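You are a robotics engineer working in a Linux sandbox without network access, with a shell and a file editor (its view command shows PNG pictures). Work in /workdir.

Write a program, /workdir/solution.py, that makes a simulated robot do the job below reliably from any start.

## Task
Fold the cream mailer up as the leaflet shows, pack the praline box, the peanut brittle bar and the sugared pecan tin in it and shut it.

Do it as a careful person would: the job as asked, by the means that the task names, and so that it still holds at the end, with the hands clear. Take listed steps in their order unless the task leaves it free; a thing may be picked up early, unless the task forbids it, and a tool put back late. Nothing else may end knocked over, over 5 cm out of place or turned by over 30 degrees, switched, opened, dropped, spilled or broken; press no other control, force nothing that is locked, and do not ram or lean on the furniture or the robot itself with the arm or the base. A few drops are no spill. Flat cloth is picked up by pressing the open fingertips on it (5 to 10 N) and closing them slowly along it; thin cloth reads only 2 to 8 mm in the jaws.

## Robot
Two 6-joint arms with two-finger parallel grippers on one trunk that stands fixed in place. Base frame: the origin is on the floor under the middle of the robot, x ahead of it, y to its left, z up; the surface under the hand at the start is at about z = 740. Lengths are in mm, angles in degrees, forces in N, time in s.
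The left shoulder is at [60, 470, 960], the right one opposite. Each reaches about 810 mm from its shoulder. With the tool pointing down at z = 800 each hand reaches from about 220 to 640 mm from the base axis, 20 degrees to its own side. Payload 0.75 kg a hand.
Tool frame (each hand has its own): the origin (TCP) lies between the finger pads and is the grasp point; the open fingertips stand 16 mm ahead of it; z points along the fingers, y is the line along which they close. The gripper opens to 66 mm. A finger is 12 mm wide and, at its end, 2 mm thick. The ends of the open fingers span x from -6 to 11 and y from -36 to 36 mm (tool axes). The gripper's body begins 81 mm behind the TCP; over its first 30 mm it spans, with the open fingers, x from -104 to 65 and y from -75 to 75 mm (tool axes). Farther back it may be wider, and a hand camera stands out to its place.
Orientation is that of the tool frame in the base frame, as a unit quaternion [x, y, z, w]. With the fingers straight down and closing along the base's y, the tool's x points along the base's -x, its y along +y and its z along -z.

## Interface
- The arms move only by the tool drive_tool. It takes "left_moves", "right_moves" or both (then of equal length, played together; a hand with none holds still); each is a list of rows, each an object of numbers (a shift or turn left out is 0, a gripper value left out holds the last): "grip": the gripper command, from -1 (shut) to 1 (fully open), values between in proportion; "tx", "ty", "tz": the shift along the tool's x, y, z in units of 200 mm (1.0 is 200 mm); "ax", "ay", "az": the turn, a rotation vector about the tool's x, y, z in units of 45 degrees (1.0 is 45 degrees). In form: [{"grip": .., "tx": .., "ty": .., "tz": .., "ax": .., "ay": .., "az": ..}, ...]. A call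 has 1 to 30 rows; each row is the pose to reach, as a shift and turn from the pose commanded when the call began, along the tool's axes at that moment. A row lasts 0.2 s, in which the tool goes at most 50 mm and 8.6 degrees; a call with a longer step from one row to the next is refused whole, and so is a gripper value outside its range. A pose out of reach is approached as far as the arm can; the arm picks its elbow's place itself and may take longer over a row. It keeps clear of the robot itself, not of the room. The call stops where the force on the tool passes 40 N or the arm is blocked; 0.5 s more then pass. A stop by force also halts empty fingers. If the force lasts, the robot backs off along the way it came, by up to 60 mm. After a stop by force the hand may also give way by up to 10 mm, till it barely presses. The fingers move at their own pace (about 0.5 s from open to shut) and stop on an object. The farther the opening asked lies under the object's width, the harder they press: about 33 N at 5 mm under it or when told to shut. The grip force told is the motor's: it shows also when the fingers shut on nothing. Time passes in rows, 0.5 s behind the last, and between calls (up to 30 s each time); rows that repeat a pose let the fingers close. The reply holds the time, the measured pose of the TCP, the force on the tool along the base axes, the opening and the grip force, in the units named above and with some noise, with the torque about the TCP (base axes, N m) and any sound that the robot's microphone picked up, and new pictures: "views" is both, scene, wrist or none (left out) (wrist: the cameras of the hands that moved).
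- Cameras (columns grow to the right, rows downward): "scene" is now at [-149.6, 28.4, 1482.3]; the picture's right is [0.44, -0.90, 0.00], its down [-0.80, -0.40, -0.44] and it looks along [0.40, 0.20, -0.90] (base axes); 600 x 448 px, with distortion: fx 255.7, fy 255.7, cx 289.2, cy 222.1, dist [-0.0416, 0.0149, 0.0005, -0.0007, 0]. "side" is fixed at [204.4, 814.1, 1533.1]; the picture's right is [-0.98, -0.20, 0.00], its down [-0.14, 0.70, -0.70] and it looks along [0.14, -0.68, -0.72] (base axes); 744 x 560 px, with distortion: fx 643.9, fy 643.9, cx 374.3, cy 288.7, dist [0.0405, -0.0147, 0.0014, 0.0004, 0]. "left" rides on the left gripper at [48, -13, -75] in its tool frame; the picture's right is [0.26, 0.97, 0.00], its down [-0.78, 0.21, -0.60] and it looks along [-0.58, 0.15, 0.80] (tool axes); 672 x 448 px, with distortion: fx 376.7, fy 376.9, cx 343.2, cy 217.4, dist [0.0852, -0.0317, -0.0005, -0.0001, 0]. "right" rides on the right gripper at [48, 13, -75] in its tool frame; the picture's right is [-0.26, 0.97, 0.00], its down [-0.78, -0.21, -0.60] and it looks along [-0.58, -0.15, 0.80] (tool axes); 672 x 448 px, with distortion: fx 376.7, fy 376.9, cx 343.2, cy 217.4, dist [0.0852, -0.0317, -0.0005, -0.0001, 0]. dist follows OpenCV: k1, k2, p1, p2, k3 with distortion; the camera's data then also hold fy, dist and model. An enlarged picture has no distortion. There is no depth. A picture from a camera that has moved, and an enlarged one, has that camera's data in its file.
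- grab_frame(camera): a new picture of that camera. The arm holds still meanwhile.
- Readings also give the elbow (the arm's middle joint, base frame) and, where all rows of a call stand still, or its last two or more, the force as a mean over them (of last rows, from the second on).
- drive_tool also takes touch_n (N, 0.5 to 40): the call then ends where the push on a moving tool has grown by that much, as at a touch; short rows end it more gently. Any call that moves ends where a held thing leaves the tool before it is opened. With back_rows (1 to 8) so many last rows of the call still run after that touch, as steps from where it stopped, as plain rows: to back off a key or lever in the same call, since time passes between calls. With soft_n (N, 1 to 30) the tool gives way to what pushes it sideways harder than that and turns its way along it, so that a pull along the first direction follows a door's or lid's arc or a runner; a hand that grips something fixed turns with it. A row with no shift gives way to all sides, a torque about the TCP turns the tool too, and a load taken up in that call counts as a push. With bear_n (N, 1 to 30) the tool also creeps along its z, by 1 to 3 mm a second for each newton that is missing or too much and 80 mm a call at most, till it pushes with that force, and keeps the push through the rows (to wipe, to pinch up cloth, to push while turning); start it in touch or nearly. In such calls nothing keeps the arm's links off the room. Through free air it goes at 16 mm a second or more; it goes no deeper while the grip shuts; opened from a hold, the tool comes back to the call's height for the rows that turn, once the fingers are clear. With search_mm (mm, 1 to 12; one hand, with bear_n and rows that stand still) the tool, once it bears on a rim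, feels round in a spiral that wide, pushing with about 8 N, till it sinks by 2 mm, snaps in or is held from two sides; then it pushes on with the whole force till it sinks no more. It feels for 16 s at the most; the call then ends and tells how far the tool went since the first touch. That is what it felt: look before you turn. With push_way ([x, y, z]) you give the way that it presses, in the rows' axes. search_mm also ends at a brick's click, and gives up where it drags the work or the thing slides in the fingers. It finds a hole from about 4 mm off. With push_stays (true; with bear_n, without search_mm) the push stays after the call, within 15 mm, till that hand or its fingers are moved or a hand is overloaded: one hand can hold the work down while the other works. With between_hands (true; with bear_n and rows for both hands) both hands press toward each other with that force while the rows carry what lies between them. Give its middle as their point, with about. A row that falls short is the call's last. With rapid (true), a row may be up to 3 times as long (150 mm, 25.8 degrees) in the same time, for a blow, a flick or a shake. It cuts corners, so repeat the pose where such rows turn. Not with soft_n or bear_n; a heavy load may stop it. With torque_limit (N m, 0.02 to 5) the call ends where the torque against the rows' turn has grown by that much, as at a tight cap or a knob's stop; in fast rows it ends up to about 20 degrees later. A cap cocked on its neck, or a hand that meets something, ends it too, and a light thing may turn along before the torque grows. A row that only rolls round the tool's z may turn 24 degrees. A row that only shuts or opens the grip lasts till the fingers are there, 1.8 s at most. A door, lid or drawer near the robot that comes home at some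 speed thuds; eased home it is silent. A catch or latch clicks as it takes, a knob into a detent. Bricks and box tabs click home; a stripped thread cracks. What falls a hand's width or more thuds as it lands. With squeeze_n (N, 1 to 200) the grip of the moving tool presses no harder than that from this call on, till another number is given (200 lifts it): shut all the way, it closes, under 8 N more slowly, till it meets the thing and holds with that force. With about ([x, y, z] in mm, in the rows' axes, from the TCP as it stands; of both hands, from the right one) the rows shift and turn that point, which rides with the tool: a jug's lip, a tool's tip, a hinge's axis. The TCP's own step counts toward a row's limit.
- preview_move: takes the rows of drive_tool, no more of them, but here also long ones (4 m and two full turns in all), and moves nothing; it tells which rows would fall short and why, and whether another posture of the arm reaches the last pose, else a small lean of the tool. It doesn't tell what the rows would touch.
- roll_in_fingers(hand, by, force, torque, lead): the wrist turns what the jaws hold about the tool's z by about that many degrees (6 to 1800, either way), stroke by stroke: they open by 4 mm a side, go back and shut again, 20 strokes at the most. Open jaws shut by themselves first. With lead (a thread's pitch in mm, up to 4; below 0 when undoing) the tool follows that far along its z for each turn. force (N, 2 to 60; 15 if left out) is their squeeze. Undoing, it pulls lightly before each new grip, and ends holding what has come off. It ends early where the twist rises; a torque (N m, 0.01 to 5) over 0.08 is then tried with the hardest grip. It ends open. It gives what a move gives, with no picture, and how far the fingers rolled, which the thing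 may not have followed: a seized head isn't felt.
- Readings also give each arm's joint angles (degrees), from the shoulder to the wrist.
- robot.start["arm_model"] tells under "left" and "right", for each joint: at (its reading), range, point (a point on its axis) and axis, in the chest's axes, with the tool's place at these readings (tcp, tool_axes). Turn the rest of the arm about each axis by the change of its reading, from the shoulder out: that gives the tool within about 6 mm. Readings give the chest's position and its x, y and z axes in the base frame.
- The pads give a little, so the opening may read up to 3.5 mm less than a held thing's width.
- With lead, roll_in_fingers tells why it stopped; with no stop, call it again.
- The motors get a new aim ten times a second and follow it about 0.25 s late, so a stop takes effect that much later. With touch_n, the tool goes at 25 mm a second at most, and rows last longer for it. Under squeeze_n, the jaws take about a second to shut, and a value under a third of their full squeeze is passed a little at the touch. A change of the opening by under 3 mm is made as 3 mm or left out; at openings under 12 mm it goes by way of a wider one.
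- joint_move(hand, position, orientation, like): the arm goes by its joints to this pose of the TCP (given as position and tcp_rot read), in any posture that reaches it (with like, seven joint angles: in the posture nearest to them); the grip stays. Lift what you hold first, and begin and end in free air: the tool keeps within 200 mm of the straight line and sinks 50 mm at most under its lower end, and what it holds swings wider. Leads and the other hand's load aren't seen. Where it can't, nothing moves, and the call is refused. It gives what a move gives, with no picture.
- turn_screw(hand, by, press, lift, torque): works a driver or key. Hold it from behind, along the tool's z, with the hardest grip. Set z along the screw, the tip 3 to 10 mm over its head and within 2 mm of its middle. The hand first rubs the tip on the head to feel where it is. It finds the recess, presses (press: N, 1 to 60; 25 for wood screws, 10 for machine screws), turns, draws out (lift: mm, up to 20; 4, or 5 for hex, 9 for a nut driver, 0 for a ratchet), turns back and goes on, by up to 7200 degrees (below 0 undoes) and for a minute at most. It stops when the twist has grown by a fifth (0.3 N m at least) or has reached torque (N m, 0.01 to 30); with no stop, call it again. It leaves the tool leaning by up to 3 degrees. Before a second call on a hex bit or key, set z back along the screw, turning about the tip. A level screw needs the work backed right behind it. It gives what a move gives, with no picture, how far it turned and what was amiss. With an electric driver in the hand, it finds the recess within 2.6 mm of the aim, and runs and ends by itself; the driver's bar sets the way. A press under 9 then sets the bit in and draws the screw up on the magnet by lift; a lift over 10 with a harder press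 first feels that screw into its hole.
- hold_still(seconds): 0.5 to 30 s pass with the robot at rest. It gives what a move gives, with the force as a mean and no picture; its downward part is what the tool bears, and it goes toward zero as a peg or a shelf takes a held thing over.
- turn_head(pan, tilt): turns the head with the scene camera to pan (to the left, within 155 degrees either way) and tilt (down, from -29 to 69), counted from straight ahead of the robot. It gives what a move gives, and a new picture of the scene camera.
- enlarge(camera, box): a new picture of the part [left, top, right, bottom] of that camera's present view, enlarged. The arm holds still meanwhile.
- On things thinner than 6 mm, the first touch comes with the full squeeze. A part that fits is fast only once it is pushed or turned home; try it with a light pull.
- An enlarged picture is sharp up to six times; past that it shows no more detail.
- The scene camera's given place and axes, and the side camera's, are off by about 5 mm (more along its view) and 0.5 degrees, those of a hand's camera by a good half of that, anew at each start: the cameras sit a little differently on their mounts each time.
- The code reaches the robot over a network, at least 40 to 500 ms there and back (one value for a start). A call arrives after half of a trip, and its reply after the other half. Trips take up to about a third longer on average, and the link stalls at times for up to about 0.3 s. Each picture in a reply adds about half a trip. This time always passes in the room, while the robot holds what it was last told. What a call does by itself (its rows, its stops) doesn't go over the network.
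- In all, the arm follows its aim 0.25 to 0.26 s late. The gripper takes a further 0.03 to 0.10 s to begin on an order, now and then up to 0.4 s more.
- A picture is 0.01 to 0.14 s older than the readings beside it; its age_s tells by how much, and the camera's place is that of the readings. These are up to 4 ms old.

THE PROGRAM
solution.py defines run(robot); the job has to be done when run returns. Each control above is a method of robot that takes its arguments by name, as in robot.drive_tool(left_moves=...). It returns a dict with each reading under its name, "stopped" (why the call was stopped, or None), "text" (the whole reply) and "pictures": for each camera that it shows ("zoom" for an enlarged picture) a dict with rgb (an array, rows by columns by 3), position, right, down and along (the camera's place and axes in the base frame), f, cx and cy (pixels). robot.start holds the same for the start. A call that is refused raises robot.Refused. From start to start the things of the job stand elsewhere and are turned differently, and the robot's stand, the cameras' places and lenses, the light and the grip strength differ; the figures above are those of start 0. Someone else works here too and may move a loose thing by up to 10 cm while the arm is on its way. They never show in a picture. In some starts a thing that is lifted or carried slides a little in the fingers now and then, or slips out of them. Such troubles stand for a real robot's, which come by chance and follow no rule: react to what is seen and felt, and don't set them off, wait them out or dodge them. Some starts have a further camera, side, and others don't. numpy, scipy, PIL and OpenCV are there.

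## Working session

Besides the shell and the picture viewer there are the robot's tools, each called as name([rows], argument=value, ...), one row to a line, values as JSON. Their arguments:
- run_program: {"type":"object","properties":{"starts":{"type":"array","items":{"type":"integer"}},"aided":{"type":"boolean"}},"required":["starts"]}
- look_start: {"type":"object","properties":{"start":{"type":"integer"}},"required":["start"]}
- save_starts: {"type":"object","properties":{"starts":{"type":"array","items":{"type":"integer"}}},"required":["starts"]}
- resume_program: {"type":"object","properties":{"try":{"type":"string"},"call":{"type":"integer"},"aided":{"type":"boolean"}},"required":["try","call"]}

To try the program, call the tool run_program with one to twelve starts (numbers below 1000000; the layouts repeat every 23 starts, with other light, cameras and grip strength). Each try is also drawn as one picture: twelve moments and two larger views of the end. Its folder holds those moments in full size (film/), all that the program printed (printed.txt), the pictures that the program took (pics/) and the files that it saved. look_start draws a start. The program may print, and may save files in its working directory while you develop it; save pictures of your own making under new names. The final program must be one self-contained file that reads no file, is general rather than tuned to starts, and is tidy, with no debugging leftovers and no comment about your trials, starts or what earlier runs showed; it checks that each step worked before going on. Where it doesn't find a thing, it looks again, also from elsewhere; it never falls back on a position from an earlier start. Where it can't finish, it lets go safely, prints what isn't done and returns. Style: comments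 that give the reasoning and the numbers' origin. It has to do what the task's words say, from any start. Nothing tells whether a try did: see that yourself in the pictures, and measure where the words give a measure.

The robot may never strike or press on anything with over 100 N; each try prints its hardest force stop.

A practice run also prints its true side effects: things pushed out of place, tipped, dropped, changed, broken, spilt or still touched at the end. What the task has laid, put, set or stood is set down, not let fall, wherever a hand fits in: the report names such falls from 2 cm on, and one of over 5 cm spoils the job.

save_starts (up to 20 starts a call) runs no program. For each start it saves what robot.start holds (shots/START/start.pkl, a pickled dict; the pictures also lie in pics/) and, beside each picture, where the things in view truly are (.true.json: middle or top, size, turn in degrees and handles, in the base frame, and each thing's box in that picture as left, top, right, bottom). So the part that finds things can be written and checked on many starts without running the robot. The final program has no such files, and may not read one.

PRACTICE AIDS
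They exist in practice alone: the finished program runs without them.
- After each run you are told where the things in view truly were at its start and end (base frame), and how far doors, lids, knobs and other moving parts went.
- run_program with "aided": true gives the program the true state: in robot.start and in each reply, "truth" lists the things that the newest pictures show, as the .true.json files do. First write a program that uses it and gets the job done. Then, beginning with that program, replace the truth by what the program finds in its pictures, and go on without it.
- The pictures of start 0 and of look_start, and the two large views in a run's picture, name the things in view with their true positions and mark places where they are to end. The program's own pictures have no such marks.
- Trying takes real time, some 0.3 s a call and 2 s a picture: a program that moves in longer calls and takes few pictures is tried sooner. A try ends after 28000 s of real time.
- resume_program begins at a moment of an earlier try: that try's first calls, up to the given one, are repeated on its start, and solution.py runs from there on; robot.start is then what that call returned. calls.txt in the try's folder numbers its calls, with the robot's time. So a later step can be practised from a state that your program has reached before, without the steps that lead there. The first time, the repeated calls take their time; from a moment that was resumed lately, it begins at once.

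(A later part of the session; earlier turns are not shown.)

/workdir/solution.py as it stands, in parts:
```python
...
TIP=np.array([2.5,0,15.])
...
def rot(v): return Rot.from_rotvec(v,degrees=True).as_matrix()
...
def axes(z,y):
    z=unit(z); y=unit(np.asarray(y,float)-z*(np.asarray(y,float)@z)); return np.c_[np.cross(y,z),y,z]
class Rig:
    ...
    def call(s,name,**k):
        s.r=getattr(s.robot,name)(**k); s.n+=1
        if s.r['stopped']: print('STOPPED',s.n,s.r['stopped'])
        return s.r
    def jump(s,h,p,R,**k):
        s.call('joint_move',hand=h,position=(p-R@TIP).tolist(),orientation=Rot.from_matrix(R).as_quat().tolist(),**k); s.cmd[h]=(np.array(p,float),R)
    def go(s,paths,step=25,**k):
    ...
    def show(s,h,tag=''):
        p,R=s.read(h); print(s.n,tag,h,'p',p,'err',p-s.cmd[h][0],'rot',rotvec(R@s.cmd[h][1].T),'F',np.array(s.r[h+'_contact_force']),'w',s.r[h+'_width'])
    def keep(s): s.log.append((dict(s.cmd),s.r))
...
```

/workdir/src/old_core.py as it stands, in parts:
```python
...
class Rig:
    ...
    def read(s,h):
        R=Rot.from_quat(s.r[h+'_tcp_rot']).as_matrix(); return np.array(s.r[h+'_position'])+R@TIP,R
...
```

```bash
cd /workdir
cat >> src/old_core.py <<'E'
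MIR={'left':-1,'right':1}
def Rz(a): a=np.radians(a); c,s=np.cos(a),np.sin(a); return np.array([[c,-s,0],[s,c,0],[0,0,1]])
def Ry(a): a=np.radians(a); c,s=np.cos(a),np.sin(a); return np.array([[c,0,s],[0,1,0],[-s,0,c]])
def fk(h,q):
    m=MIR[h]; A=Rz(m*q[0]); B=A@Ry(q[1]); C=B@Ry(q[2]); R=C@Rz(m*q[3])@Ry(q[4])@Rz(m*q[5])
    return np.array([60,-m*470,960.])+B@[59.55,0,300]+C[:,2]*300+R@(TIP+[0,0,199.74]),R
def ik(h,p,R):
    m=MIR[h]; w=p-R@(TIP+[0,0,199.74])-[60,-m*470,960.]
    a=np.degrees(np.arctan2(w[1],w[0])); r=np.hypot(w[0],w[1]); d=np.linalg.norm(w); L=np.hypot(59.55,300); o=np.degrees(np.arctan2(59.55,300))
    e=np.arccos(np.clip((d*d-L*L-9e4)/(600*L),-1,1)); q1=np.degrees(np.arctan2(r,w[2])-np.arctan2(300*np.sin(e),L+300*np.cos(e)))-o; q2=np.degrees(e)+o
    W=(Rz(a)@Ry(q1+q2)).T@R
    return np.array([m*a,q1,q2,m*np.degrees(np.arctan2(W[1,2],W[0,2])),np.degrees(np.arccos(W[2,2])),m*np.degrees(np.arctan2(W[2,1],-W[2,0]))])
E
cat > exp/e2.py <<'E'
def run(robot):
    g=Rig(robot); g.keep()
    m=[t for t in robot.start['truth'] if t['name']=='cream mailer'][0]; C=np.array(m['centre'])
    D=axes([0,0,-1],[0,1,0])
    g.jump('left',[300,500,1000],D); g.jump('right',[300,-500,1000],D)
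    r=robot.preview_move(left_moves=[{'tx':0.}]); print(r)
    r=robot.preview_move(left_moves=[{'tx':-1.},{'tx':-3.}]); print(r)
    g.call('turn_head',pan=0,tilt=55); g.keep()
    rng=np.random.default_rng(0)
    lo=np.array([-5,0,45,-60,25,-140]); hi=np.array([25,45,125,60,95,140])
    q={h:ik(h,*g.cmd[h]) for h in g.cmd}
    for i in range(110):
        paths={}
        for h in q:
            while True:
                n=rng.uniform(lo,hi) if i%10==0 else q[h]+rng.normal(0,1,6)*[0,0,3,3,.3,.3,.6,.6,1,0][i%10]
                if fk(h,n)[0][2]>820 and fk(h,n)[0][0]<690: break
            N=int(np.abs(n-q[h]).max()/8)+1
            paths[h]=[fk(h,q[h]+(n-q[h])*k/N) for k in range(1,N+1)]; q[h]=n
        g.go(paths,step=45); g.keep()
    pickle.dump(g.log,open('log.pkl','wb'))
    g.jump('left',[300,500,1000],D); g.jump('right',[300,-500,1000],D)
    h='left'; R=rot([-20,0,0])@rot([0,0,-90])@D; P=C+[0,30,2]
    g.go({h:[(P+[0,0,40],R)]},step=40); g.show(h)
    for d in ([0,0,20],[0,0,12],[0,0,8],[0,0,4],[0,0,0],[0,0,-4],[0,0,-8],[0,0,-16],[5,0,-16],[10,0,-16],[20,0,-16],[30,0,-16],[30,10,-16],[30,20,-16]):
        g.go({h:[(P+d,R)]},step=10); g.show(h,str(d))
    g.call('grab_frame',camera='scene'); print(g.r['truth'][0])
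E
cat src/old_core.py exp/e2.py > solution.py
```

```text
(no output)
```

run_program(starts=[4], aided=true)

```text
start 4: the program ran to its end; ended at 185 s after 137 calls; force stops 0; side effects: gift box is still touched; picture: runs/006_start4/film.png
truly, at the start (base frame, mm): cream mailer middle [353.0, -24.0, 741.0], turned -94.0 degrees; praline box middle [559.0, 249.0, 748.0], turned 8.0 degrees; cream mailer inside top [357.0, -25.0, 743.0], turned -94.0 degrees; peanut brittle bar middle [391.0, -324.0, 748.0], turned 33.0 degrees; sugared pecan tin middle [629.0, -235.0, 748.0], turned 49.0 degrees; cream mailer right outer wall middle [345.0, -149.0, 741.0], turned to -0.0 degrees (shut 90.0, open 0.0); cream mailer right wall top middle [343.0, -184.0, 741.0], turned to -0.0 degrees (shut 90.0, open 0.0); cream mailer right front ear middle [273.0, -128.0, 741.0], turned to -0.0 degrees (shut 90.0, open 0.0); cream mailer right inner wall middle [341.0, -218.0, 741.0], turned to -0.0 degrees (shut 90.0, open 0.0); cream mailer right back ear middle [420.0, -138.0, 741.0], turned to 0.0 degrees (shut 90.0, open 0.0); cream mailer left front ear middle [287.0, 89.0, 741.0], turned to -0.0 degrees (shut 90.0, open 0.0); cream mailer front wall middle [278.0, -20.0, 741.0], turned to -0.0 degrees (shut 90.0, open 0.0); cream mailer left outer wall middle [361.0, 100.0, 741.0], turned to -0.0 degrees (shut 90.0, open 0.0); cream mailer left wall top middle [363.0, 135.0, 741.0], turned to -0.0 degrees (shut 90.0, open 0.0); cream mailer back wall middle [429.0, -29.0, 741.0], turned to -0.0 degrees (shut 90.0, open 0.0); cream mailer left inner wall middle [366.0, 169.0, 741.0], turned to -0.0 degrees (shut 90.0, open 0.0)
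truly, at the end (base frame, mm): cream mailer middle [373.0, -37.0, 741.0], turned -95.0 degrees; praline box middle [559.0, 249.0, 748.0], turned 8.0 degrees; cream mailer inside top [377.0, -37.0, 743.0], turned -95.0 degrees; peanut brittle bar middle [391.0, -324.0, 748.0], turned 33.0 degrees; sugared pecan tin middle [629.0, -235.0, 748.0], turned 49.0 degrees; cream mailer front wall middle [298.0, -30.0, 742.0], turned to 0.0 degrees (shut 90.0, open 0.0); cream mailer left outer wall middle [384.0, 87.0, 742.0], turned to 0.0 degrees (shut 90.0, open 0.0); cream mailer back wall middle [448.0, -44.0, 742.0], turned to 0.0 degrees (shut 90.0, open 0.0); cream mailer left front ear middle [309.0, 78.0, 742.0], turned to 0.0 degrees (shut 90.0, open 0.0); cream mailer left back ear middle [456.0, 65.0, 742.0], turned to 0.0 degrees (shut 90.0, open 0.0); cream mailer left wall top middle [387.0, 122.0, 742.0], turned to -0.0 degrees (shut 90.0, open 0.0); cream mailer left inner wall middle [390.0, 156.0, 742.0], turned to -0.0 degrees (shut 90.0, open 0.0); cream mailer lid middle [521.0, -51.0, 742.0], turned to -0.0 degrees (shut 90.0, open 0.0); cream mailer right front ear middle [289.0, -139.0, 742.0], turned to 0.0 degrees (shut 90.0, open 0.0); cream mailer right outer wall middle [361.0, -162.0, 742.0], turned to 0.2 degrees (shut 90.0, open 0.0); cream mailer left lid wing middle [530.0, 54.0, 742.0], turned to 0.0 degrees (shut 90.0, open 0.0)
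truly, parts that move: cream mailer right outer wall turns from 90 (shut) to 0 (open) degrees: -0 at the start, -0 to 0.2 on the way, 0.2 at the end; cream mailer right wall top turns from 90 (shut) to 0 (open) degrees: -0 at the start, -0 to -0 on the way, -0 at the end; cream mailer right front ear turns from 90 (shut) to 0 (open) degrees: -0 at the start, -0 to -0 on the way, 0 at the end; cream mailer right inner wall turns from 90 (shut) to 0 (open) degrees: -0 at the start, -0 to -0 on the way, -0 at the end; cream mailer right back ear turns from 90 (shut) to 0 (open) degrees: 0 at the start, 0 to 0 on the way, 0 at the end; cream mailer left front ear turns from 90 (shut) to 0 (open) degrees: -0 at the start, -0 to -0 on the way, 0 at the end; cream mailer front wall turns from 90 (shut) to 0 (open) degrees: -0 at the start, -0 to -0 on the way, 0 at the end; cream mailer left outer wall turns from 90 (shut) to 0 (open) degrees: -0 at the start, -0 to -0 on the way, 0 at the end
.0], 'pivot': [343.0, -187.0, 741.0], 'now': -0.0, 'shut_open': [90.0, 0.0]}, {'name': 'cream mailer right wall top', 'centre': [343.0, -184.0, 741.0], 'moves': 'turns', 'axis': [-1.0, 0.06, 0.0], 'pivot': [343.0, -180.0, 741.0], 'now': -0.0, 'shut_open': [90.0, 0.0]}, {'name': 'cream mailer left inner wall', 'centre': [366.0, 169.0, 741.0], 'handles': [[367.0, 192.0, 741.0]], 'moves': 'turns', 'axis': [1.0, -0.06, 0.0], 'pivot': [364.0, 138.0, 741.0], 'now': -0.0, 'shut_open': [90.0, 0.0]}, {'name': 'cream mailer right outer wall', 'centre': [345.0, -149.0, 741.0], 'moves': 'turns', 'axis': [-1.0, 0.06, 0.0], 'pivot': [347.0, -117.0, 741.0], 'now': -0.0, 'shut_open': [90.0, 0.0]}], 'pictures': {}}
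120  left p [350.   13.8 772.3] err [ -3.    7.8 -10.7] rot [1.4 0.8 0.4] F [-4.1  5.7  1.5] w 65.9
121 [0, 0, 20] left p [350.6  12.8 754.9] err [-2.4  6.8 -8.1] rot [1.3 0.7 0.1] F [-2.6  3.1  2.9] w 65.9
122 [0, 0, 12] left p [350.4  12.6 747. ] err [-2.6  6.6 -8. ] rot [1.3 0.7 0.1] F [-2.2  3.6  1.2] w 65.9
123 [0, 0, 8] left p [350.5  12.6 743. ] err [-2.5  6.6 -8. ] rot [1.3 0.7 0.1] F [-3.6  4.6  3.3] w 65.9
124 [0, 0, 4] left p [351.5  11.3 742.8] err [-1.5  5.3 -4.2] rot [0.9 0.5 0.2] F [-2.8  4.4  6.2] w 65.9
125 [0, 0, 0] left p [352.3  10.4 742.5] err [-0.7  4.4 -0.5] rot [0.5 0.3 0.3] F [-4.   6.1 10.3] w 65.9
126 [0, 0, -4] left p [352.9   8.8 742.2] err [-0.1  2.8  3.2] rot [0.3 0.  0.2] F [-5.4  9.3 15.2] w 65.9
127 [0, 0, -8] left p [354.2   7.2 742.4] err [1.2 1.2 7.4] rot [-0.  -0.1  0.3] F [-5.3  9.2 18.2] w 65.9
128 [0, 0, -16] left p [355.4   4.6 742.2] err [ 2.4 -1.4 15.2] rot [-0.7 -0.2  0.5] F [-6.7 12.4 25.4] w 65.9
129 [5, 0, -16] left p [357.2   1.9 742.1] err [-0.8 -4.1 15.1] rot [-0.9 -0.2  0.3] F [-8.2 12.8 24.5] w 65.9
130 [10, 0, -16] left p [358.9  -0.4 742.2] err [-4.1 -6.4 15.2] rot [-1.  -0.2 -0.1] F [-8.9 11.3 23.8] w 65.9
131 [20, 0, -16] left p [363.2  -4.2 742.1] err [ -9.8 -10.2  15.1] rot [-1.  -0.2 -0.6] F [-10.4   9.7  24.2] w 65.9
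132 [30, 0, -16] left p [369.3  -8.  742.1] err [-13.7 -14.   15.1] rot [-1.1 -0.1 -1.1] F [-11.1   9.3  24.1] w 65.9
133 [30, 10, -16] left p [369.5  -7.9 742.5] err [-13.5 -23.9  15.5] rot [-2.1 -0.4 -1.1] F [-1.2 -7.8 17.4] w 65.9
134 [30, 20, -16] left p [371.7   0.4 742.9] err [-11.3 -25.6  15.9] rot [-2.3 -0.6 -0.5] F [  1.3 -10.7  14.9] w 65.9
{'name': 'cream mailer', 'centre': [372.0, -37.0, 741.0], 'size': [186.0, 88.0, 3.0], 'yaw': -95.0, 'tilt': 0, 'foot_top_z': [740.0, 743.0]}
```

```bash
cd /workdir; head -c 1500 $(ls -d runs/* | tail -1)/printed.txt
```

```text
{'stopped': None, 'text': 'every row is in reach', 'every row is in reach': '', 'truth': [{'name': 'cream mailer', 'centre': [353.0, -24.0, 741.0], 'size': [186.0, 88.0, 3.0], 'yaw': -94.0, 'tilt': 0, 'foot_top_z': [740.0, 743.0]}, {'name': 'praline box', 'centre': [559.0, 249.0, 748.0], 'size': [95.0, 50.0, 16.0], 'yaw': 8.0, 'tilt': 0, 'foot_top_z': [740.0, 756.0]}, {'name': 'cream mailer inside', 'top': [357.0, -25.0, 743.0], 'size': [142.0, 61.0], 'yaw': -94.0}, {'name': 'peanut brittle bar', 'centre': [391.0, -324.0, 748.0], 'size': [100.0, 40.0, 16.0], 'yaw': 33.0, 'tilt': 0, 'foot_top_z': [740.0, 756.0]}, {'name': 'sugared pecan tin', 'centre': [629.0, -235.0, 748.0], 'size': [53.0, 53.0, 16.0], 'yaw': 49.0, 'tilt': 0, 'foot_top_z': [740.0, 756.0]}, {'name': 'cream mailer right inner wall', 'centre': [341.0, -218.0, 741.0], 'handles': [[340.0, -241.0, 741.0]], 'moves': 'turns', 'axis': [-1.0, 0.06, 0.0], 'pivot': [343.0, -187.0, 741.0], 'now': -0.0, 'shut_open': [90.0, 0.0]}, {'name': 'cream mailer right wall top', 'centre': [343.0, -184.0, 741.0], 'moves': 'turns', 'axis': [-1.0, 0.06, 0.0], 'pivot': [343.0, -180.0, 741.0], 'now': -0.0, 'shut_open': [90.0, 0.0]}, {'name': 'cream mailer left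 inner wall', 'centre': [366.0, 169.0, 741.0], 'handles': [[367.0, 192.0, 741.0]], 'moves': 'turns', 'axis': [1.0, -0.06, 0.0], 'pivot': [364.0, 138.0, 741.0], 'now': -0.0, 'shut_open': [90.0, 0.0]}, {'name': 'cream mailer right outer wall', 'centre': [345.0, -149.0, 741.0], 'moves'
```

```bash
cd /workdir; sed -n 2p runs/006_start4/printed.txt | cut -c1-500; python3 - <<'E'
exec(open('src/old_core.py').read())
from scipy.optimize import least_squares
np.set_printoptions(precision=2)
log=pickle.load(open('runs/006_start4/log.pkl','rb'))
def grav(h,q):
    p,R=fk(h,q); rad=Rz(MIR[h]*q[0])[:,0]; s=lambda a:np.sin(np.radians(a))
    return np.array([s(q[1]+11),s(q[1]+q[2]),R[:,2]@rad])
for h in MIR:
    qc=np.array([ik(h,*c[h]) for c,r in log[1:]]); qm=np.array([np.delete(r[h+'_joint angles'],2) for c,r in log[1:]])
    pm=np.array([r[h+'_position'] for c,r in log[1:]])
    print('fk resid',np.std([fk(h,q)[0]-fk(h,q)[1]@TIP-p for q,p in zip(qm,pm)],0),np.mean([fk(h,q)[0]-fk(h,q)[1]@TIP-p for q,p in zip(qm,pm)],0))
    if h=='left':
        for i in range(1,22): print(np.clip(qc[i]-qc[i-1],-9,9),qm[i]-qc[i])
    G=np.array([grav(h,q) for q in qc])
    for j in range(6):
        def res(x):
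            t=qc[1:,j]+G[1:]@x[:3]+x[3]; b=x[4]+x[5]*np.abs(G[1:]@x[:3])
            return np.r_[np.clip(qm[:-1,j],t-b,t+b)-qm[1:,j],x*.01]
        o=least_squares(res,[0.01,0.01,0.01,0,.1,0],loss='soft_l1',f_scale=.1); print(h,j,o.x,'rms',o.fun.std().round(3),'raw',(qm-qc)[:,j].std().round(3))
E
```

```text
{'stopped': None, 'text': 'left hand would fall short: row 2 (row 2: the arm is stretched; short by 294.0 mm and 0.0 degrees; no clear posture reaches the last pose from here)', 'left hand would fall short': 'row 2 (row 2: the arm is stretched; short by 294.0 mm and 0.0 degrees; no clear posture reaches the last pose from here)', 'truth': [{'name': 'cream mailer', 'centre': [353.0, -24.0, 741.0], 'size': [186.0, 88.0, 3.0], 'yaw': -94.0, 'tilt': 0, 'foot_top_z': [740.0, 743.0]}, {'name': 'pralin
fk resid [0.19 0.31 0.3 ] [-0.    0.01  0.09]
[ 9.    9.   -9.   -9.    0.88  9.  ] [-0.31  0.36  0.92  0.52  0.07 -0.47]
[0. 0. 0. 0. 0. 0.] [-0.31  0.46  0.92  0.52  0.07 -0.47]
[ 2.71  0.28 -2.23 -2.77 -1.37  0.66] [-0.12  0.28  1.55  0.58  0.04 -0.13]
[-1.96 -0.39  2.35  4.48 -3.78  4.54] [ 0.24  0.77 -0.3   0.2   0.42 -0.47]
[ 0.54  0.39  0.11 -0.36 -0.    0.2 ] [-0.2   0.37  0.09  0.36  0.32  0.03]
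[-0.13 -0.35  0.52 -0.15  0.1  -0.08] [-0.07  0.72 -0.33  0.51  0.22  0.11]
[ 0.6  -0.37  1.09 -0.79 -0.4   0.56] [-0.37  1.09 -0.12  0.81  0.32 -0.45]
[-0.77  0.38  0.35  0.78 -0.45  1.01] [ 0.4   0.72 -0.07  0.03  0.37 -0.57]
[ 0.16 -0.59 -1.34 -1.4   0.5   0.99] [ 0.14  1.3   0.67  0.73  0.27 -0.66]
[0. 0. 0. 0. 0. 0.] [ 0.14  1.3   0.57  0.73  0.27 -0.66]
[ 8.72  9.    9.    9.    9.   -9.  ] [-0.28  0.4   0.09 -0.    0.03  0.56]
[0. 0. 0. 0. 0. 0.] [-0.28  0.5   0.19  0.1   0.03  0.56]
[ 1.15  0.96 -1.08 -5.7  -0.33 -2.41] [-0.23  0.34  1.17  0.5   0.06  0.37]
[-4.46  0.9  -0.32 -3.56 -7.19  1.54] [ 0.13  0.54  0.99  0.56  0.45 -0.27]
[-0.45  0.49  0.28  0.32  0.01  0.27] [ 0.27  0.45  0.61  0.14 -0.06 -0.25]
[-0.07 -0.06 -0.31  0.18 -0.06 -0.13] [ 0.34  0.81  0.92  0.06 -0.1  -0.12]
[-0.78  0.65 -0.03 -0.17  0.99 -0.77] [ 0.33  0.45  0.95  0.33 -0.09  0.15]
[ 0.44  0.48 -0.29  0.1  -0.78 -0.28] [-0.11  0.37  1.14  0.13  0.09  0.34]
[ 0.57 -0.01 -0.56 -0.87  3.07 -0.08] [-0.27  0.48  1.2   0.3  -0.18  0.01]
[0. 0. 0. 0. 0. 0.] [-0.17  0.48  1.1   0.2  -0.08  0.01]
[-0.97 -1.59  9.    9.   -9.    9.  ] [ 0.19  1.87 -0.11 -0.24  0.33 -0.6 ]
left 0 [-0.14  0.21 -0.   -0.12  0.2   0.24] rms 0.074 raw 0.218
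left 1 [ 1.18  0.81  0.01 -0.3  -0.01  0.52] rms 0.081 raw 0.565
left 2 [-0.21  0.34  0.18  0.35  0.37  0.74] rms 0.145 raw 0.475
left 3 [-0.91  0.43 -0.05  0.12  0.34 -0.83] rms 0.21 raw 0.313
left 4 [-0.13  0.46  0.14 -0.33  0.22 -0.28] rms 0.16 raw 0.209
left 5 [-0.24  0.19  0.05 -0.1   0.29  1.67] rms 0.246 raw 0.414
fk resid [0.21 0.31 0.31] [-0.07  0.01  0.01]
right 0 [ 0.01  0.18 -0.01 -0.16 -0.08  1.89] rms 0.084 raw 0.221
right 1 [ 1.03  0.7   0.17 -0.22  0.49  0.16] rms 0.085 raw 0.599
right 2 [-0.06  0.04  0.23  0.53  0.5   0.83] rms 0.133 raw 0.536
right 3 [ 0.23  0.43  0.06 -0.55 -0.17  0.63] rms 0.257 raw 0.318
right 4 [ 0.09  0.78  0.09 -0.74  0.28 -0.17] rms 0.14 raw 0.213
right 5 [-0.1  -0.23 -0.03  0.14  0.45 -0.59] rms 0.226 raw 0.358
```

```bash
cd /workdir; python3 - <<'E'
exec(open('src/old_core.py').read())
np.set_printoptions(precision=2)
log=pickle.load(open('runs/006_start4/log.pkl','rb'))
def grav(h,q):
    m=MIR[h]; A=Rz(m*q[0]); B=A@Ry(q[1]); C=B@Ry(q[2]); Dd=C@Rz(m*q[3]); R=Dd@Ry(q[4])@Rz(m*q[5])
    e=B@[59.55,0,300]; w=e+C[:,2]*300
    ms=[(.8,B@[10,0,200.]),(.9,e+C[:,2]*190),(.75,w+R@[-15,0,70])]
    J=[(np.zeros(3),m*A[:,2],0),(np.zeros(3),A[:,1],0),(e,A[:,1],1),(w,m*C[:,2],2),(w,Dd[:,1],2),(w,m*R[:,2],2)]
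    return np.array([sum(np.cross(c-o,[0,0,-9.81e-3*k])@a for k,c in ms[i:]) for o,a,i in J])
im=np.full((800,1800,3),255,np.uint8)
for k,h in enumerate(MIR):
    qc=np.array([ik(h,*c[h]) for c,r in log[1:]]); qm=np.array([np.delete(r[h+'_joint angles'],2) for c,r in log[1:]])
    G=np.array([grav(h,q) for q in qc])[1:]; d=np.diff(qm,axis=0); e=(qm-qc)[1:]
    for j in range(6):
        ok=np.abs(d[:,j])>.25; s=np.sign(d[ok,j]); g=G[ok,j]
        A=np.c_[g,s*0+1,s,s*np.abs(g)]; x=np.linalg.lstsq(A,e[ok,j],rcond=1e-3)[0]; print(h,j,x,(A@x-e[ok,j]).std().round(3),g.min().round(2),g.max().round(2))
        for dd,ee,gg in zip(d[:,j],e[:,j],G[:,j]):
            cv2.circle(im,(int(j*300+150+np.arcsinh(dd*2)*25),int(k*400+200-(ee-gg*x[0]-x[1])*140)),2,(0,0,200),-1)
        cv2.line(im,(j*300+150,0),(j*300+150,800),(200,200,200))
        for y in (-1,-.5,0,.5,1): cv2.line(im,(0,int(k*400+200+y*140)),(1800,int(k*400+200+y*140)),(200,200,200))
cv2.imwrite('tmp/a.png',im)
E
```

```text
left 0 [ 0.    0.   -0.22  0.  ] 0.096 0.0 0.0
left 1 [ 0.18 -0.18 -0.14 -0.08] 0.115 5.16 8.76
left 2 [ 0.14  0.08 -0.41 -0.03] 0.233 2.16 4.23
left 3 [ 0.86 -0.01  0.02 -0.54] 0.207 -0.25 0.43
left 4 [ 0.54  0.02 -0.1   0.23] 0.179 -0.3 0.41
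left 5 [-3.04  0.03 -0.33  1.05] 0.284 -0.09 0.1
right 0 [ 0.   0.  -0.2  0. ] 0.115 0.0 0.0
right 1 [ 0.16 -0.09 -0.51 -0.02] 0.125 5.07 8.66
right 2 [ 0.1   0.24 -0.2  -0.09] 0.214 2.54 4.39
right 3 [ 1.02  0.03 -0.02 -0.37] 0.296 -0.4 0.35
right 4 [ 0.55 -0.02 -0.03 -0.3 ] 0.162 -0.32 0.41
right 5 [-0.75 -0.12 -0.3   1.87] 0.312 -0.06 0.08
```

View /workdir/tmp/a.png

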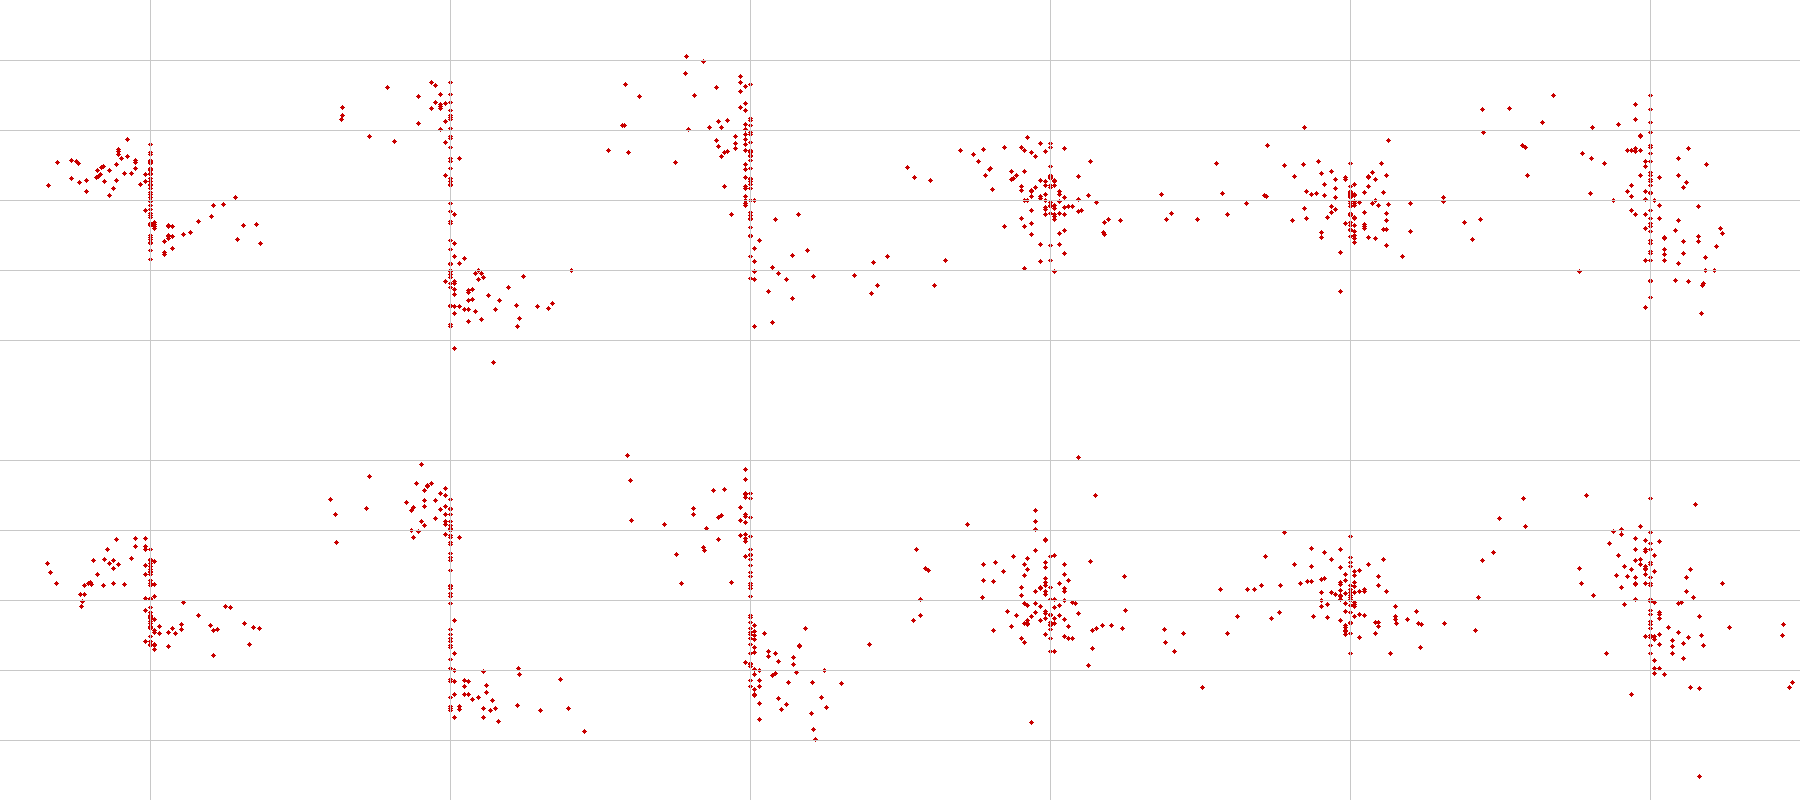

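```bash
cd /workdir
cat > exp/flat.py <<'E'
from scipy.optimize import least_squares
HALF=[(0,-95.6),(5.3,-97),(9.3,-101),(10.7,-106.3),(89.8,-106.3),(89.8,-104.6),(104,-103.2),(128.3,-88),(128.3,-50.5),(124.5,-46.7),(89.8,-46.7),(89.8,-44),(93.3,-44),(97,-45.3),(155.7,-45.3),(155.7,-41),(163.1,-41),(222,-38),(222,-10),(225,-8),
 (225,8),(222,10),(222,38),(163.1,41),(155.7,41),(155.7,45.3),(97,45.3),(93.3,44),(89.8,44),(89.8,46.7),(124.5,46.7),(128.3,50.5),(128.3,89),(104,104.2),(89.8,105.6),(89.8,107.3),(82.1,107.3),(82.1,110),(91,111),(100,114.2),(109,119.5),(118,126.8),(126.5,135.6),(135,146),(135,166.5),(82.1,185.3),(82.1,191.8),(77,191.8),(77,225),(75.3,234),(70.2,241.6),(62.6,246.7),(53.6,248.4),(0,248.4)]
OUT=np.array(HALF+[(-x,y) for x,y in HALF[-2:0:-1]])
def sdf_of(poly):
    m=np.zeros((2400,2800),np.uint8); cv2.fillPoly(m,[np.round((poly+[350,230])*4*16).astype(np.int32)],1,shift=4)
    return (cv2.distanceTransform(1-m,cv2.DIST_L2,0)-cv2.distanceTransform(m,cv2.DIST_L2,0))/4
SDF=cv2.GaussianBlur(sdf_of(OUT),(0,0),1.5)
from scipy.ndimage import map_coordinates
def sdf(P): return map_coordinates(SDF,[(P[:,1]+230)*4,(P[:,0]+350)*4],order=1,mode='nearest')
def rays(p,uv):
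    K=np.array([[p['f'],0,p['cx']],[0,p.get('fy',p['f']),p['cy']],[0,0,1]])
    n=cv2.undistortPoints(np.asarray(uv,float).reshape(-1,1,2),K,np.array(p.get('dist',np.zeros(5)),float)).reshape(-1,2)
    return np.c_[n,np.ones(len(n))]
def camR(p): return Rot.from_matrix(np.c_[p['right'],p['down'],p['along']]).as_matrix()
def rim(p):
    im=cv2.GaussianBlur(p['rgb'].astype('f4'),(0,0),.7); b=im[...,1:].mean(2)
    hi=np.percentile(b,98); m=(b>hi*.72).astype('u1')
    m=cv2.morphologyEx(m,cv2.MORPH_OPEN,np.ones((3,3),'u1'))
    dark=cv2.dilate(cv2.morphologyEx((im[...,0]<60).astype('u1'),cv2.MORPH_OPEN,np.ones((7,7),'u1')),np.ones((9,9),'u1'))
    cs=[c[:,0] for c in cv2.findContours(m,cv2.RETR_EXTERNAL,cv2.CHAIN_APPROX_NONE)[0] if len(c)>80]
    if not cs: return np.zeros((0,2))
    c=np.vstack(cs)[::2]; H,W=m.shape
    c=c[(c[:,0]>4)&(c[:,1]>4)&(c[:,0]<W-5)&(c[:,1]<H-5)]; c=c[dark[c[:,1],c[:,0]]==0]
    gb=cv2.GaussianBlur(b,(0,0),1.2); n=np.c_[cv2.Sobel(gb,-1,1,0)[c[:,1],c[:,0]],cv2.Sobel(gb,-1,0,1)[c[:,1],c[:,0]]]; n/=-np.linalg.norm(n,axis=1)[:,None]+1e-9
    t=np.arange(-3,4.01,.25); q=c[:,None]+n[:,None]*t[:,None]; v=map_coordinates(b,[q[...,1],q[...,0]],order=1); g=np.clip(-np.diff(v,axis=1),0,None)**2+1e-9
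    return c+n*((g@(t[1:]-.125))/g.sum(1))[:,None]
def fit(p,C,yaw,off=.5):
    uv=rim(p); d=rays(p,uv+off); R0=camR(p); M=Rz(yaw)
    def pts(x):
        w=d@(rot(x[:3])@R0).T; o=p['position']+x[3:6]; s=(743-o[2])/np.minimum(w[:,2],-.05)
        return (o+w*s[:,None]-C)@M,s
    def res(x,sc):
        P,s=pts(x); e=sdf(P)/s*p['f']-x[6]; return np.r_[e/np.sqrt(e*e+sc*sc),x[:3]/4,x[3:6]/15,x[6]]
    best=None
    for sch in ((40,20,8,3,1.2),(12,5,1.2)):
        x=np.zeros(7)
        for sc in sch: o=least_squares(res,x,args=(sc,),diff_step=None,method='lm'); x=o.x
        if best is None or o.cost<best.cost: best=o
    o=best; P,s=pts(o.x); e=sdf(P)/s*p['f']-o.x[6]; ok=np.abs(e)<1.2
    return o.x,ok.sum(),len(ok),e[ok].std(),P,np.sqrt(np.diag(np.linalg.inv(o.jac.T@o.jac)))
E
cat > /tmp/t.py <<'E'
exec(open('src/old_core.py').read()); exec(open('exp/flat.py').read())
log=pickle.load(open('runs/005_start4/log.pkl','rb'))
C=np.array([353.2,-24.5,741]); yaw=-93.65
out=[]
for i,(cmd,r) in enumerate(log[2:]):
    h='left' if i<22 else 'right'; p=r['pictures'][h]
    if len(rim(p))<150: continue
    x,n,N,sd,P,cov=fit(p,C,yaw)
    if n<200: continue
    R=Rot.from_quat(r[h+'_tcp_rot']).as_matrix(); tip=np.array(r[h+'_position'])+R@TIP
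    et=p['position']+x[3:6]+rot(x[:3])@(tip-p['position'])-tip
    print(i,h[0],n,N,round(sd,2),'rot',x[:3],'tool',x[:3]@R,'tip',et,'b',x[6].round(1),np.round(np.delete(r[h+'_joint angles'],2)).astype(int))
    out.append((h,r,x,cov,n))
pickle.dump(out,open('tmp/fits.pkl','wb'))
log=pickle.load(open('runs/004_start4/log.pkl','rb'))
im=np.full((1500,1000,3),255,'u1'); cv2.polylines(im,[np.round((OUT*[1,-1]+[5,258])*4*16).astype('i4')],True,(0,0,0),shift=4)
for k in (2,3,4):
    x,n,N,sd,P,cov=fit(log[k]['pictures']['zoom'],C,yaw); print(x,n,N,sd)
    for a,b,_ in P: cv2.circle(im,(int(round((abs(a)+5)*4)),int(round((258-b)*4))),0,(0,0,255),-1)
cv2.imwrite('tmp/a.png',im)
E
python3 /tmp/t.py
```

```text
0 l 455 864 0.5 rot [-1.2  0.7  0.4] tool [ 1.3  0.1 -0.7] tip [-2.7 -1.3 -0.8] b -0.2 [63 30 82 -8 61 41]
1 l 411 786 0.45 rot [-0.7  0.1  1.1] tool [ 0.6 -0.5 -1.1] tip [-0.2 -0.7 -0.1] b 0.4 [ 49   5 126  55  21  16]
2 l 417 856 0.48 rot [-0.  -0.3  1.4] tool [-0.8 -0.9 -0.8] tip [ 1.9 -0.8 -0.8] b -0.3 [ 34  21 117  65  40 -63]
3 l 450 1182 0.53 rot [-1.2  0.7  0.2] tool [ 0.8  1.1 -0.2] tip [-5.  -2.1 -0.7] b 0.5 [59 51 37  1 92 82]
4 l 421 1182 0.47 rot [-1.3  0.8  0.5] tool [ 0.8  1.  -1. ] tip [-4.  -2.4 -0.9] b 0.3 [ 65  20  96 -10  42  96]
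5 l 290 405 0.5 rot [-2.3  1.1  0. ] tool [-1.9  1.6 -0.6] tip [-3.1 -4.4 -0.9] b -0.0 [ 58  28  77 -11  65 175]
6 l 273 391 0.45 rot [-2.2  1.   0.1] tool [-1.8  1.6 -0.6] tip [-3.2 -4.8 -1.2] b 0.0 [ 58  28  77 -11  65 175]
7 l 265 373 0.5 rot [-2.3  1.2  0.2] tool [-2.   1.5 -0.8] tip [-2.6 -4.4 -1.3] b -0.1 [ 58  29  76 -11  66 175]
8 l 488 1050 0.42 rot [-1.5  0.9  0.2] tool [ 1.5  0.7 -0.4] tip [-3.6 -0.9 -1.7] b -0.2 [ 64  28  82 -11  70  61]
9 l 400 578 0.41 rot [-1.8  1.3  0.1] tool [-0.8  1.8 -1.1] tip [-5.4 -3.4 -2.4] b -0.1 [ 72  21  99 -34  50 167]
10 l 407 486 0.51 rot [-2.2  1.   0.6] tool [-0.7  2.2 -0.8] tip [-2.7 -4.3  0.2] b -0.1 [ 48  28  78   8  65 133]
11 l 349 793 0.53 rot [-1.8  1.5  0.3] tool [-0.4  2.4 -0. ] tip [-2.6 -2.9 -1. ] b -0.1 [ 56  62  16   0 110 116]
12 l 391 890 0.54 rot [-1.3  1.4  0.4] tool [ 1.1  1.4 -1. ] tip [-4.5 -0.7 -1.4] b 0.1 [ 75  20 108 -33  47  97]
13 l 500 591 0.38 rot [-1.  -0.5  0.9] tool [-0.7  1.1 -0.5] tip [ 1.2 -7.4 -0.2] b -0.4 [ 29  20 108  41  42 166]
14 l 329 834 0.35 rot [-1.8  0.8  0.3] tool [-0.3  2.  -0.1] tip [-5.5 -4.3 -1.6] b -0.4 [ 53  46  54   2  85 126]
15 l 377 651 0.36 rot [-1.7  0.6  0.6] tool [ 0.5  1.6 -0.7] tip [-1.8 -3.6 -0.8] b -0.4 [ 40  16 100  26  52  89]
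16 l 334 659 0.47 rot [-1.5  1.3  0.5] tool [ 0.4  1.9 -0.4] tip [-2.8 -3.3 -0.2] b -0.1 [54 33 64  6 83 92]
17 l 456 631 0.37 rot [-1.7  0.1  0.7] tool [ 1.2  1.2 -0.7] tip [-2.8 -2.6 -1.1] b -0.1 [ 42   5 113  28  43  80]
18 l 356 664 0.48 rot [-1.8  1.6  0.4] tool [-1.2  2.1 -0.5] tip [-4.  -3.9 -1.9] b -0.4 [ 65  44  55 -14  84 142]
19 l 510 557 0.43 rot [-2.   0.6 -0.2] tool [-0.8  1.9 -0.6] tip [-6.7 -3.4 -3.6] b -0.1 [ 68  30  84 -24  62 175]
20 l 323 373 0.52 rot [-2.3  1.   0.2] tool [-2.   1.6 -0. ] tip [-2.1 -4.7 -1.2] b 0.2 [ 52  62  16  -1 106 169]
21 l 350 679 0.42 rot [-1.7  1.   0. ] tool [ 0.5  1.9 -0.2] tip [-6.  -1.8 -2. ] b -0.2 [ 69  38  66 -12  80 115]
22 r 379 536 0.37 rot [ 0.6  1.9 -5.2] tool [-1.7 -0.2  5.3] tip [-1.4  6.5 -0.3] b -0.2 [34 14 97 34 62 49]
23 r 334 525 0.46 rot [-0.   1.9 -5.2] tool [-1.9  0.   5.2] tip [-1.5  7.5  0.5] b -0.3 [28 22 89 41 69 64]
24 r 491 648 0.43 rot [ 0.   2.4 -4.9] tool [-1.4 -1.1  5.2] tip [-0.4  5.1 -0.6] b -0.3 [ 26  13 111  52  57  18]
25 r 311 1029 0.47 rot [ 1.9  1.8 -5.2] tool [-2.1 -0.9  5.3] tip [ 0.9  0.5 -0.6] b 0.9 [47 13 96  8 66 -6]
26 r 583 1064 0.37 rot [ 2.4  1.7 -5. ] tool [-1.3 -0.2  5.6] tip [-2.1  5.6 -3.1] b -0.4 [ 57   3 116   2  39  53]
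27 r 320 692 0.4 rot [ 1.9  1.4 -5.1] tool [-1.9 -0.1  5.3] tip [-0.5  4.6 -1.1] b -0.4 [ 45  13 114  33  31  65]
28 r 361 981 0.54 rot [ 0.8  0.6 -4.7] tool [-0.4 -1.   4.7] tip [ 2.6  1.9 -0.7] b 0.1 [ 47  28  76   1  78 -56]
29 r 348 1212 0.45 rot [ 0.6  0.1 -4.8] tool [ 0.6 -0.3  4.8] tip [ 2.8  3.7 -0.2] b -0.5 [  45   36   68    2   76 -105]
30 r 475 1415 0.46 rot [ 0.6  1.3 -5.4] tool [-1.1 -0.7  5.4] tip [-2.3  4.7 -0.4] b -0.1 [42 18 94 20 63 13]
31 r 585 1656 0.43 rot [ 1.6  1.  -5.2] tool [-1.9  0.1  5.2] tip [-2.9  4.2 -1.5] b -0.3 [50 25 84  9 66 45]
32 r 489 877 0.5 rot [ 2.   1.  -5.3] tool [-1.5  0.8  5.5] tip [-3.   5.6 -1.5] b 0.1 [54 23 84  5 63 80]
33 r 415 802 0.43 rot [ 1.7  1.2 -5.1] tool [0.4 0.1 5.5] tip [2.2 4.1 1.8] b -0.5 [ 46   7 118   0  31 -76]
34 r 412 670 0.59 rot [-0.1  1.3 -5.4] tool [1.4 0.1 5.3] tip [ 2.4  2.  -1. ] b -0.2 [  26   25   96   32   60 -116]
35 r 473 1053 0.51 rot [ 0.1  1.6 -5.5] tool [ 0.7 -0.8  5.7] tip [ 0.4  2.8 -0.3] b -0.3 [ 34  17 109  33  47 -55]
36 r 645 1189 0.52 rot [ 3.3  2.9 -4.1] tool [-0.8  1.3  5.8] tip [-2.8  1.7 -5.8] b -0.3 [ 83   9 133 -69  37 106]
37 r 590 1092 0.51 rot [ 3.5  2.5 -4.2] tool [-1.1  0.9  5.8] tip [-2.9  2.2 -5.5] b -0.5 [ 78  13 126 -61  36  92]
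38 r 564 857 0.45 rot [ 3.3  2.1 -4.5] tool [-1.   1.   5.8] tip [-3.1  4.8 -3.6] b -0.4 [ 71  11 118 -36  35  98]
39 r 558 822 0.45 rot [ 3.3  2.1 -4.5] tool [-1.   1.   5.8] tip [-2.9  4.5 -3.8] b -0.4 [ 71  11 118 -36  36  98]
40 r 539 799 0.42 rot [ 3.3  2.1 -4.5] tool [-1.   1.   5.8] tip [-3.   4.6 -3.6] b -0.4 [ 71  11 118 -36  36  98]
41 r 555 1035 0.53 rot [ 2.8  1.  -5. ] tool [-0.6 -0.5  5.7] tip [-2.2  3.8 -2.3] b -0.4 [ 60   8 118 -27  41  -6]
42 r 650 1027 0.48 rot [ 3.3  1.5 -4.5] tool [-0.4 -0.5  5.7] tip [-2.1  3.8 -2.7] b -0.5 [ 60   2 129 -46  31 -11]
43 r 307 941 0.52 rot [ 3.2  1.4 -4.7] tool [-1.7 -0.3  5.6] tip [-4. -1. -0.] b 1.1 [ 64  11 114 -25  46  26]
[-0.4  0.1 -0.  -0.8 -0.5  0.2 -0.7] 414 503 0.4429018155227508
[-0.4  0.1 -0.1 -0.7  0.2  0.1 -0.7] 428 514 0.4181738159781643
[-0.4  0.  -0.1 -0.7 -0.1  0.1 -0.7] 454 1094 0.5283432497977891
```

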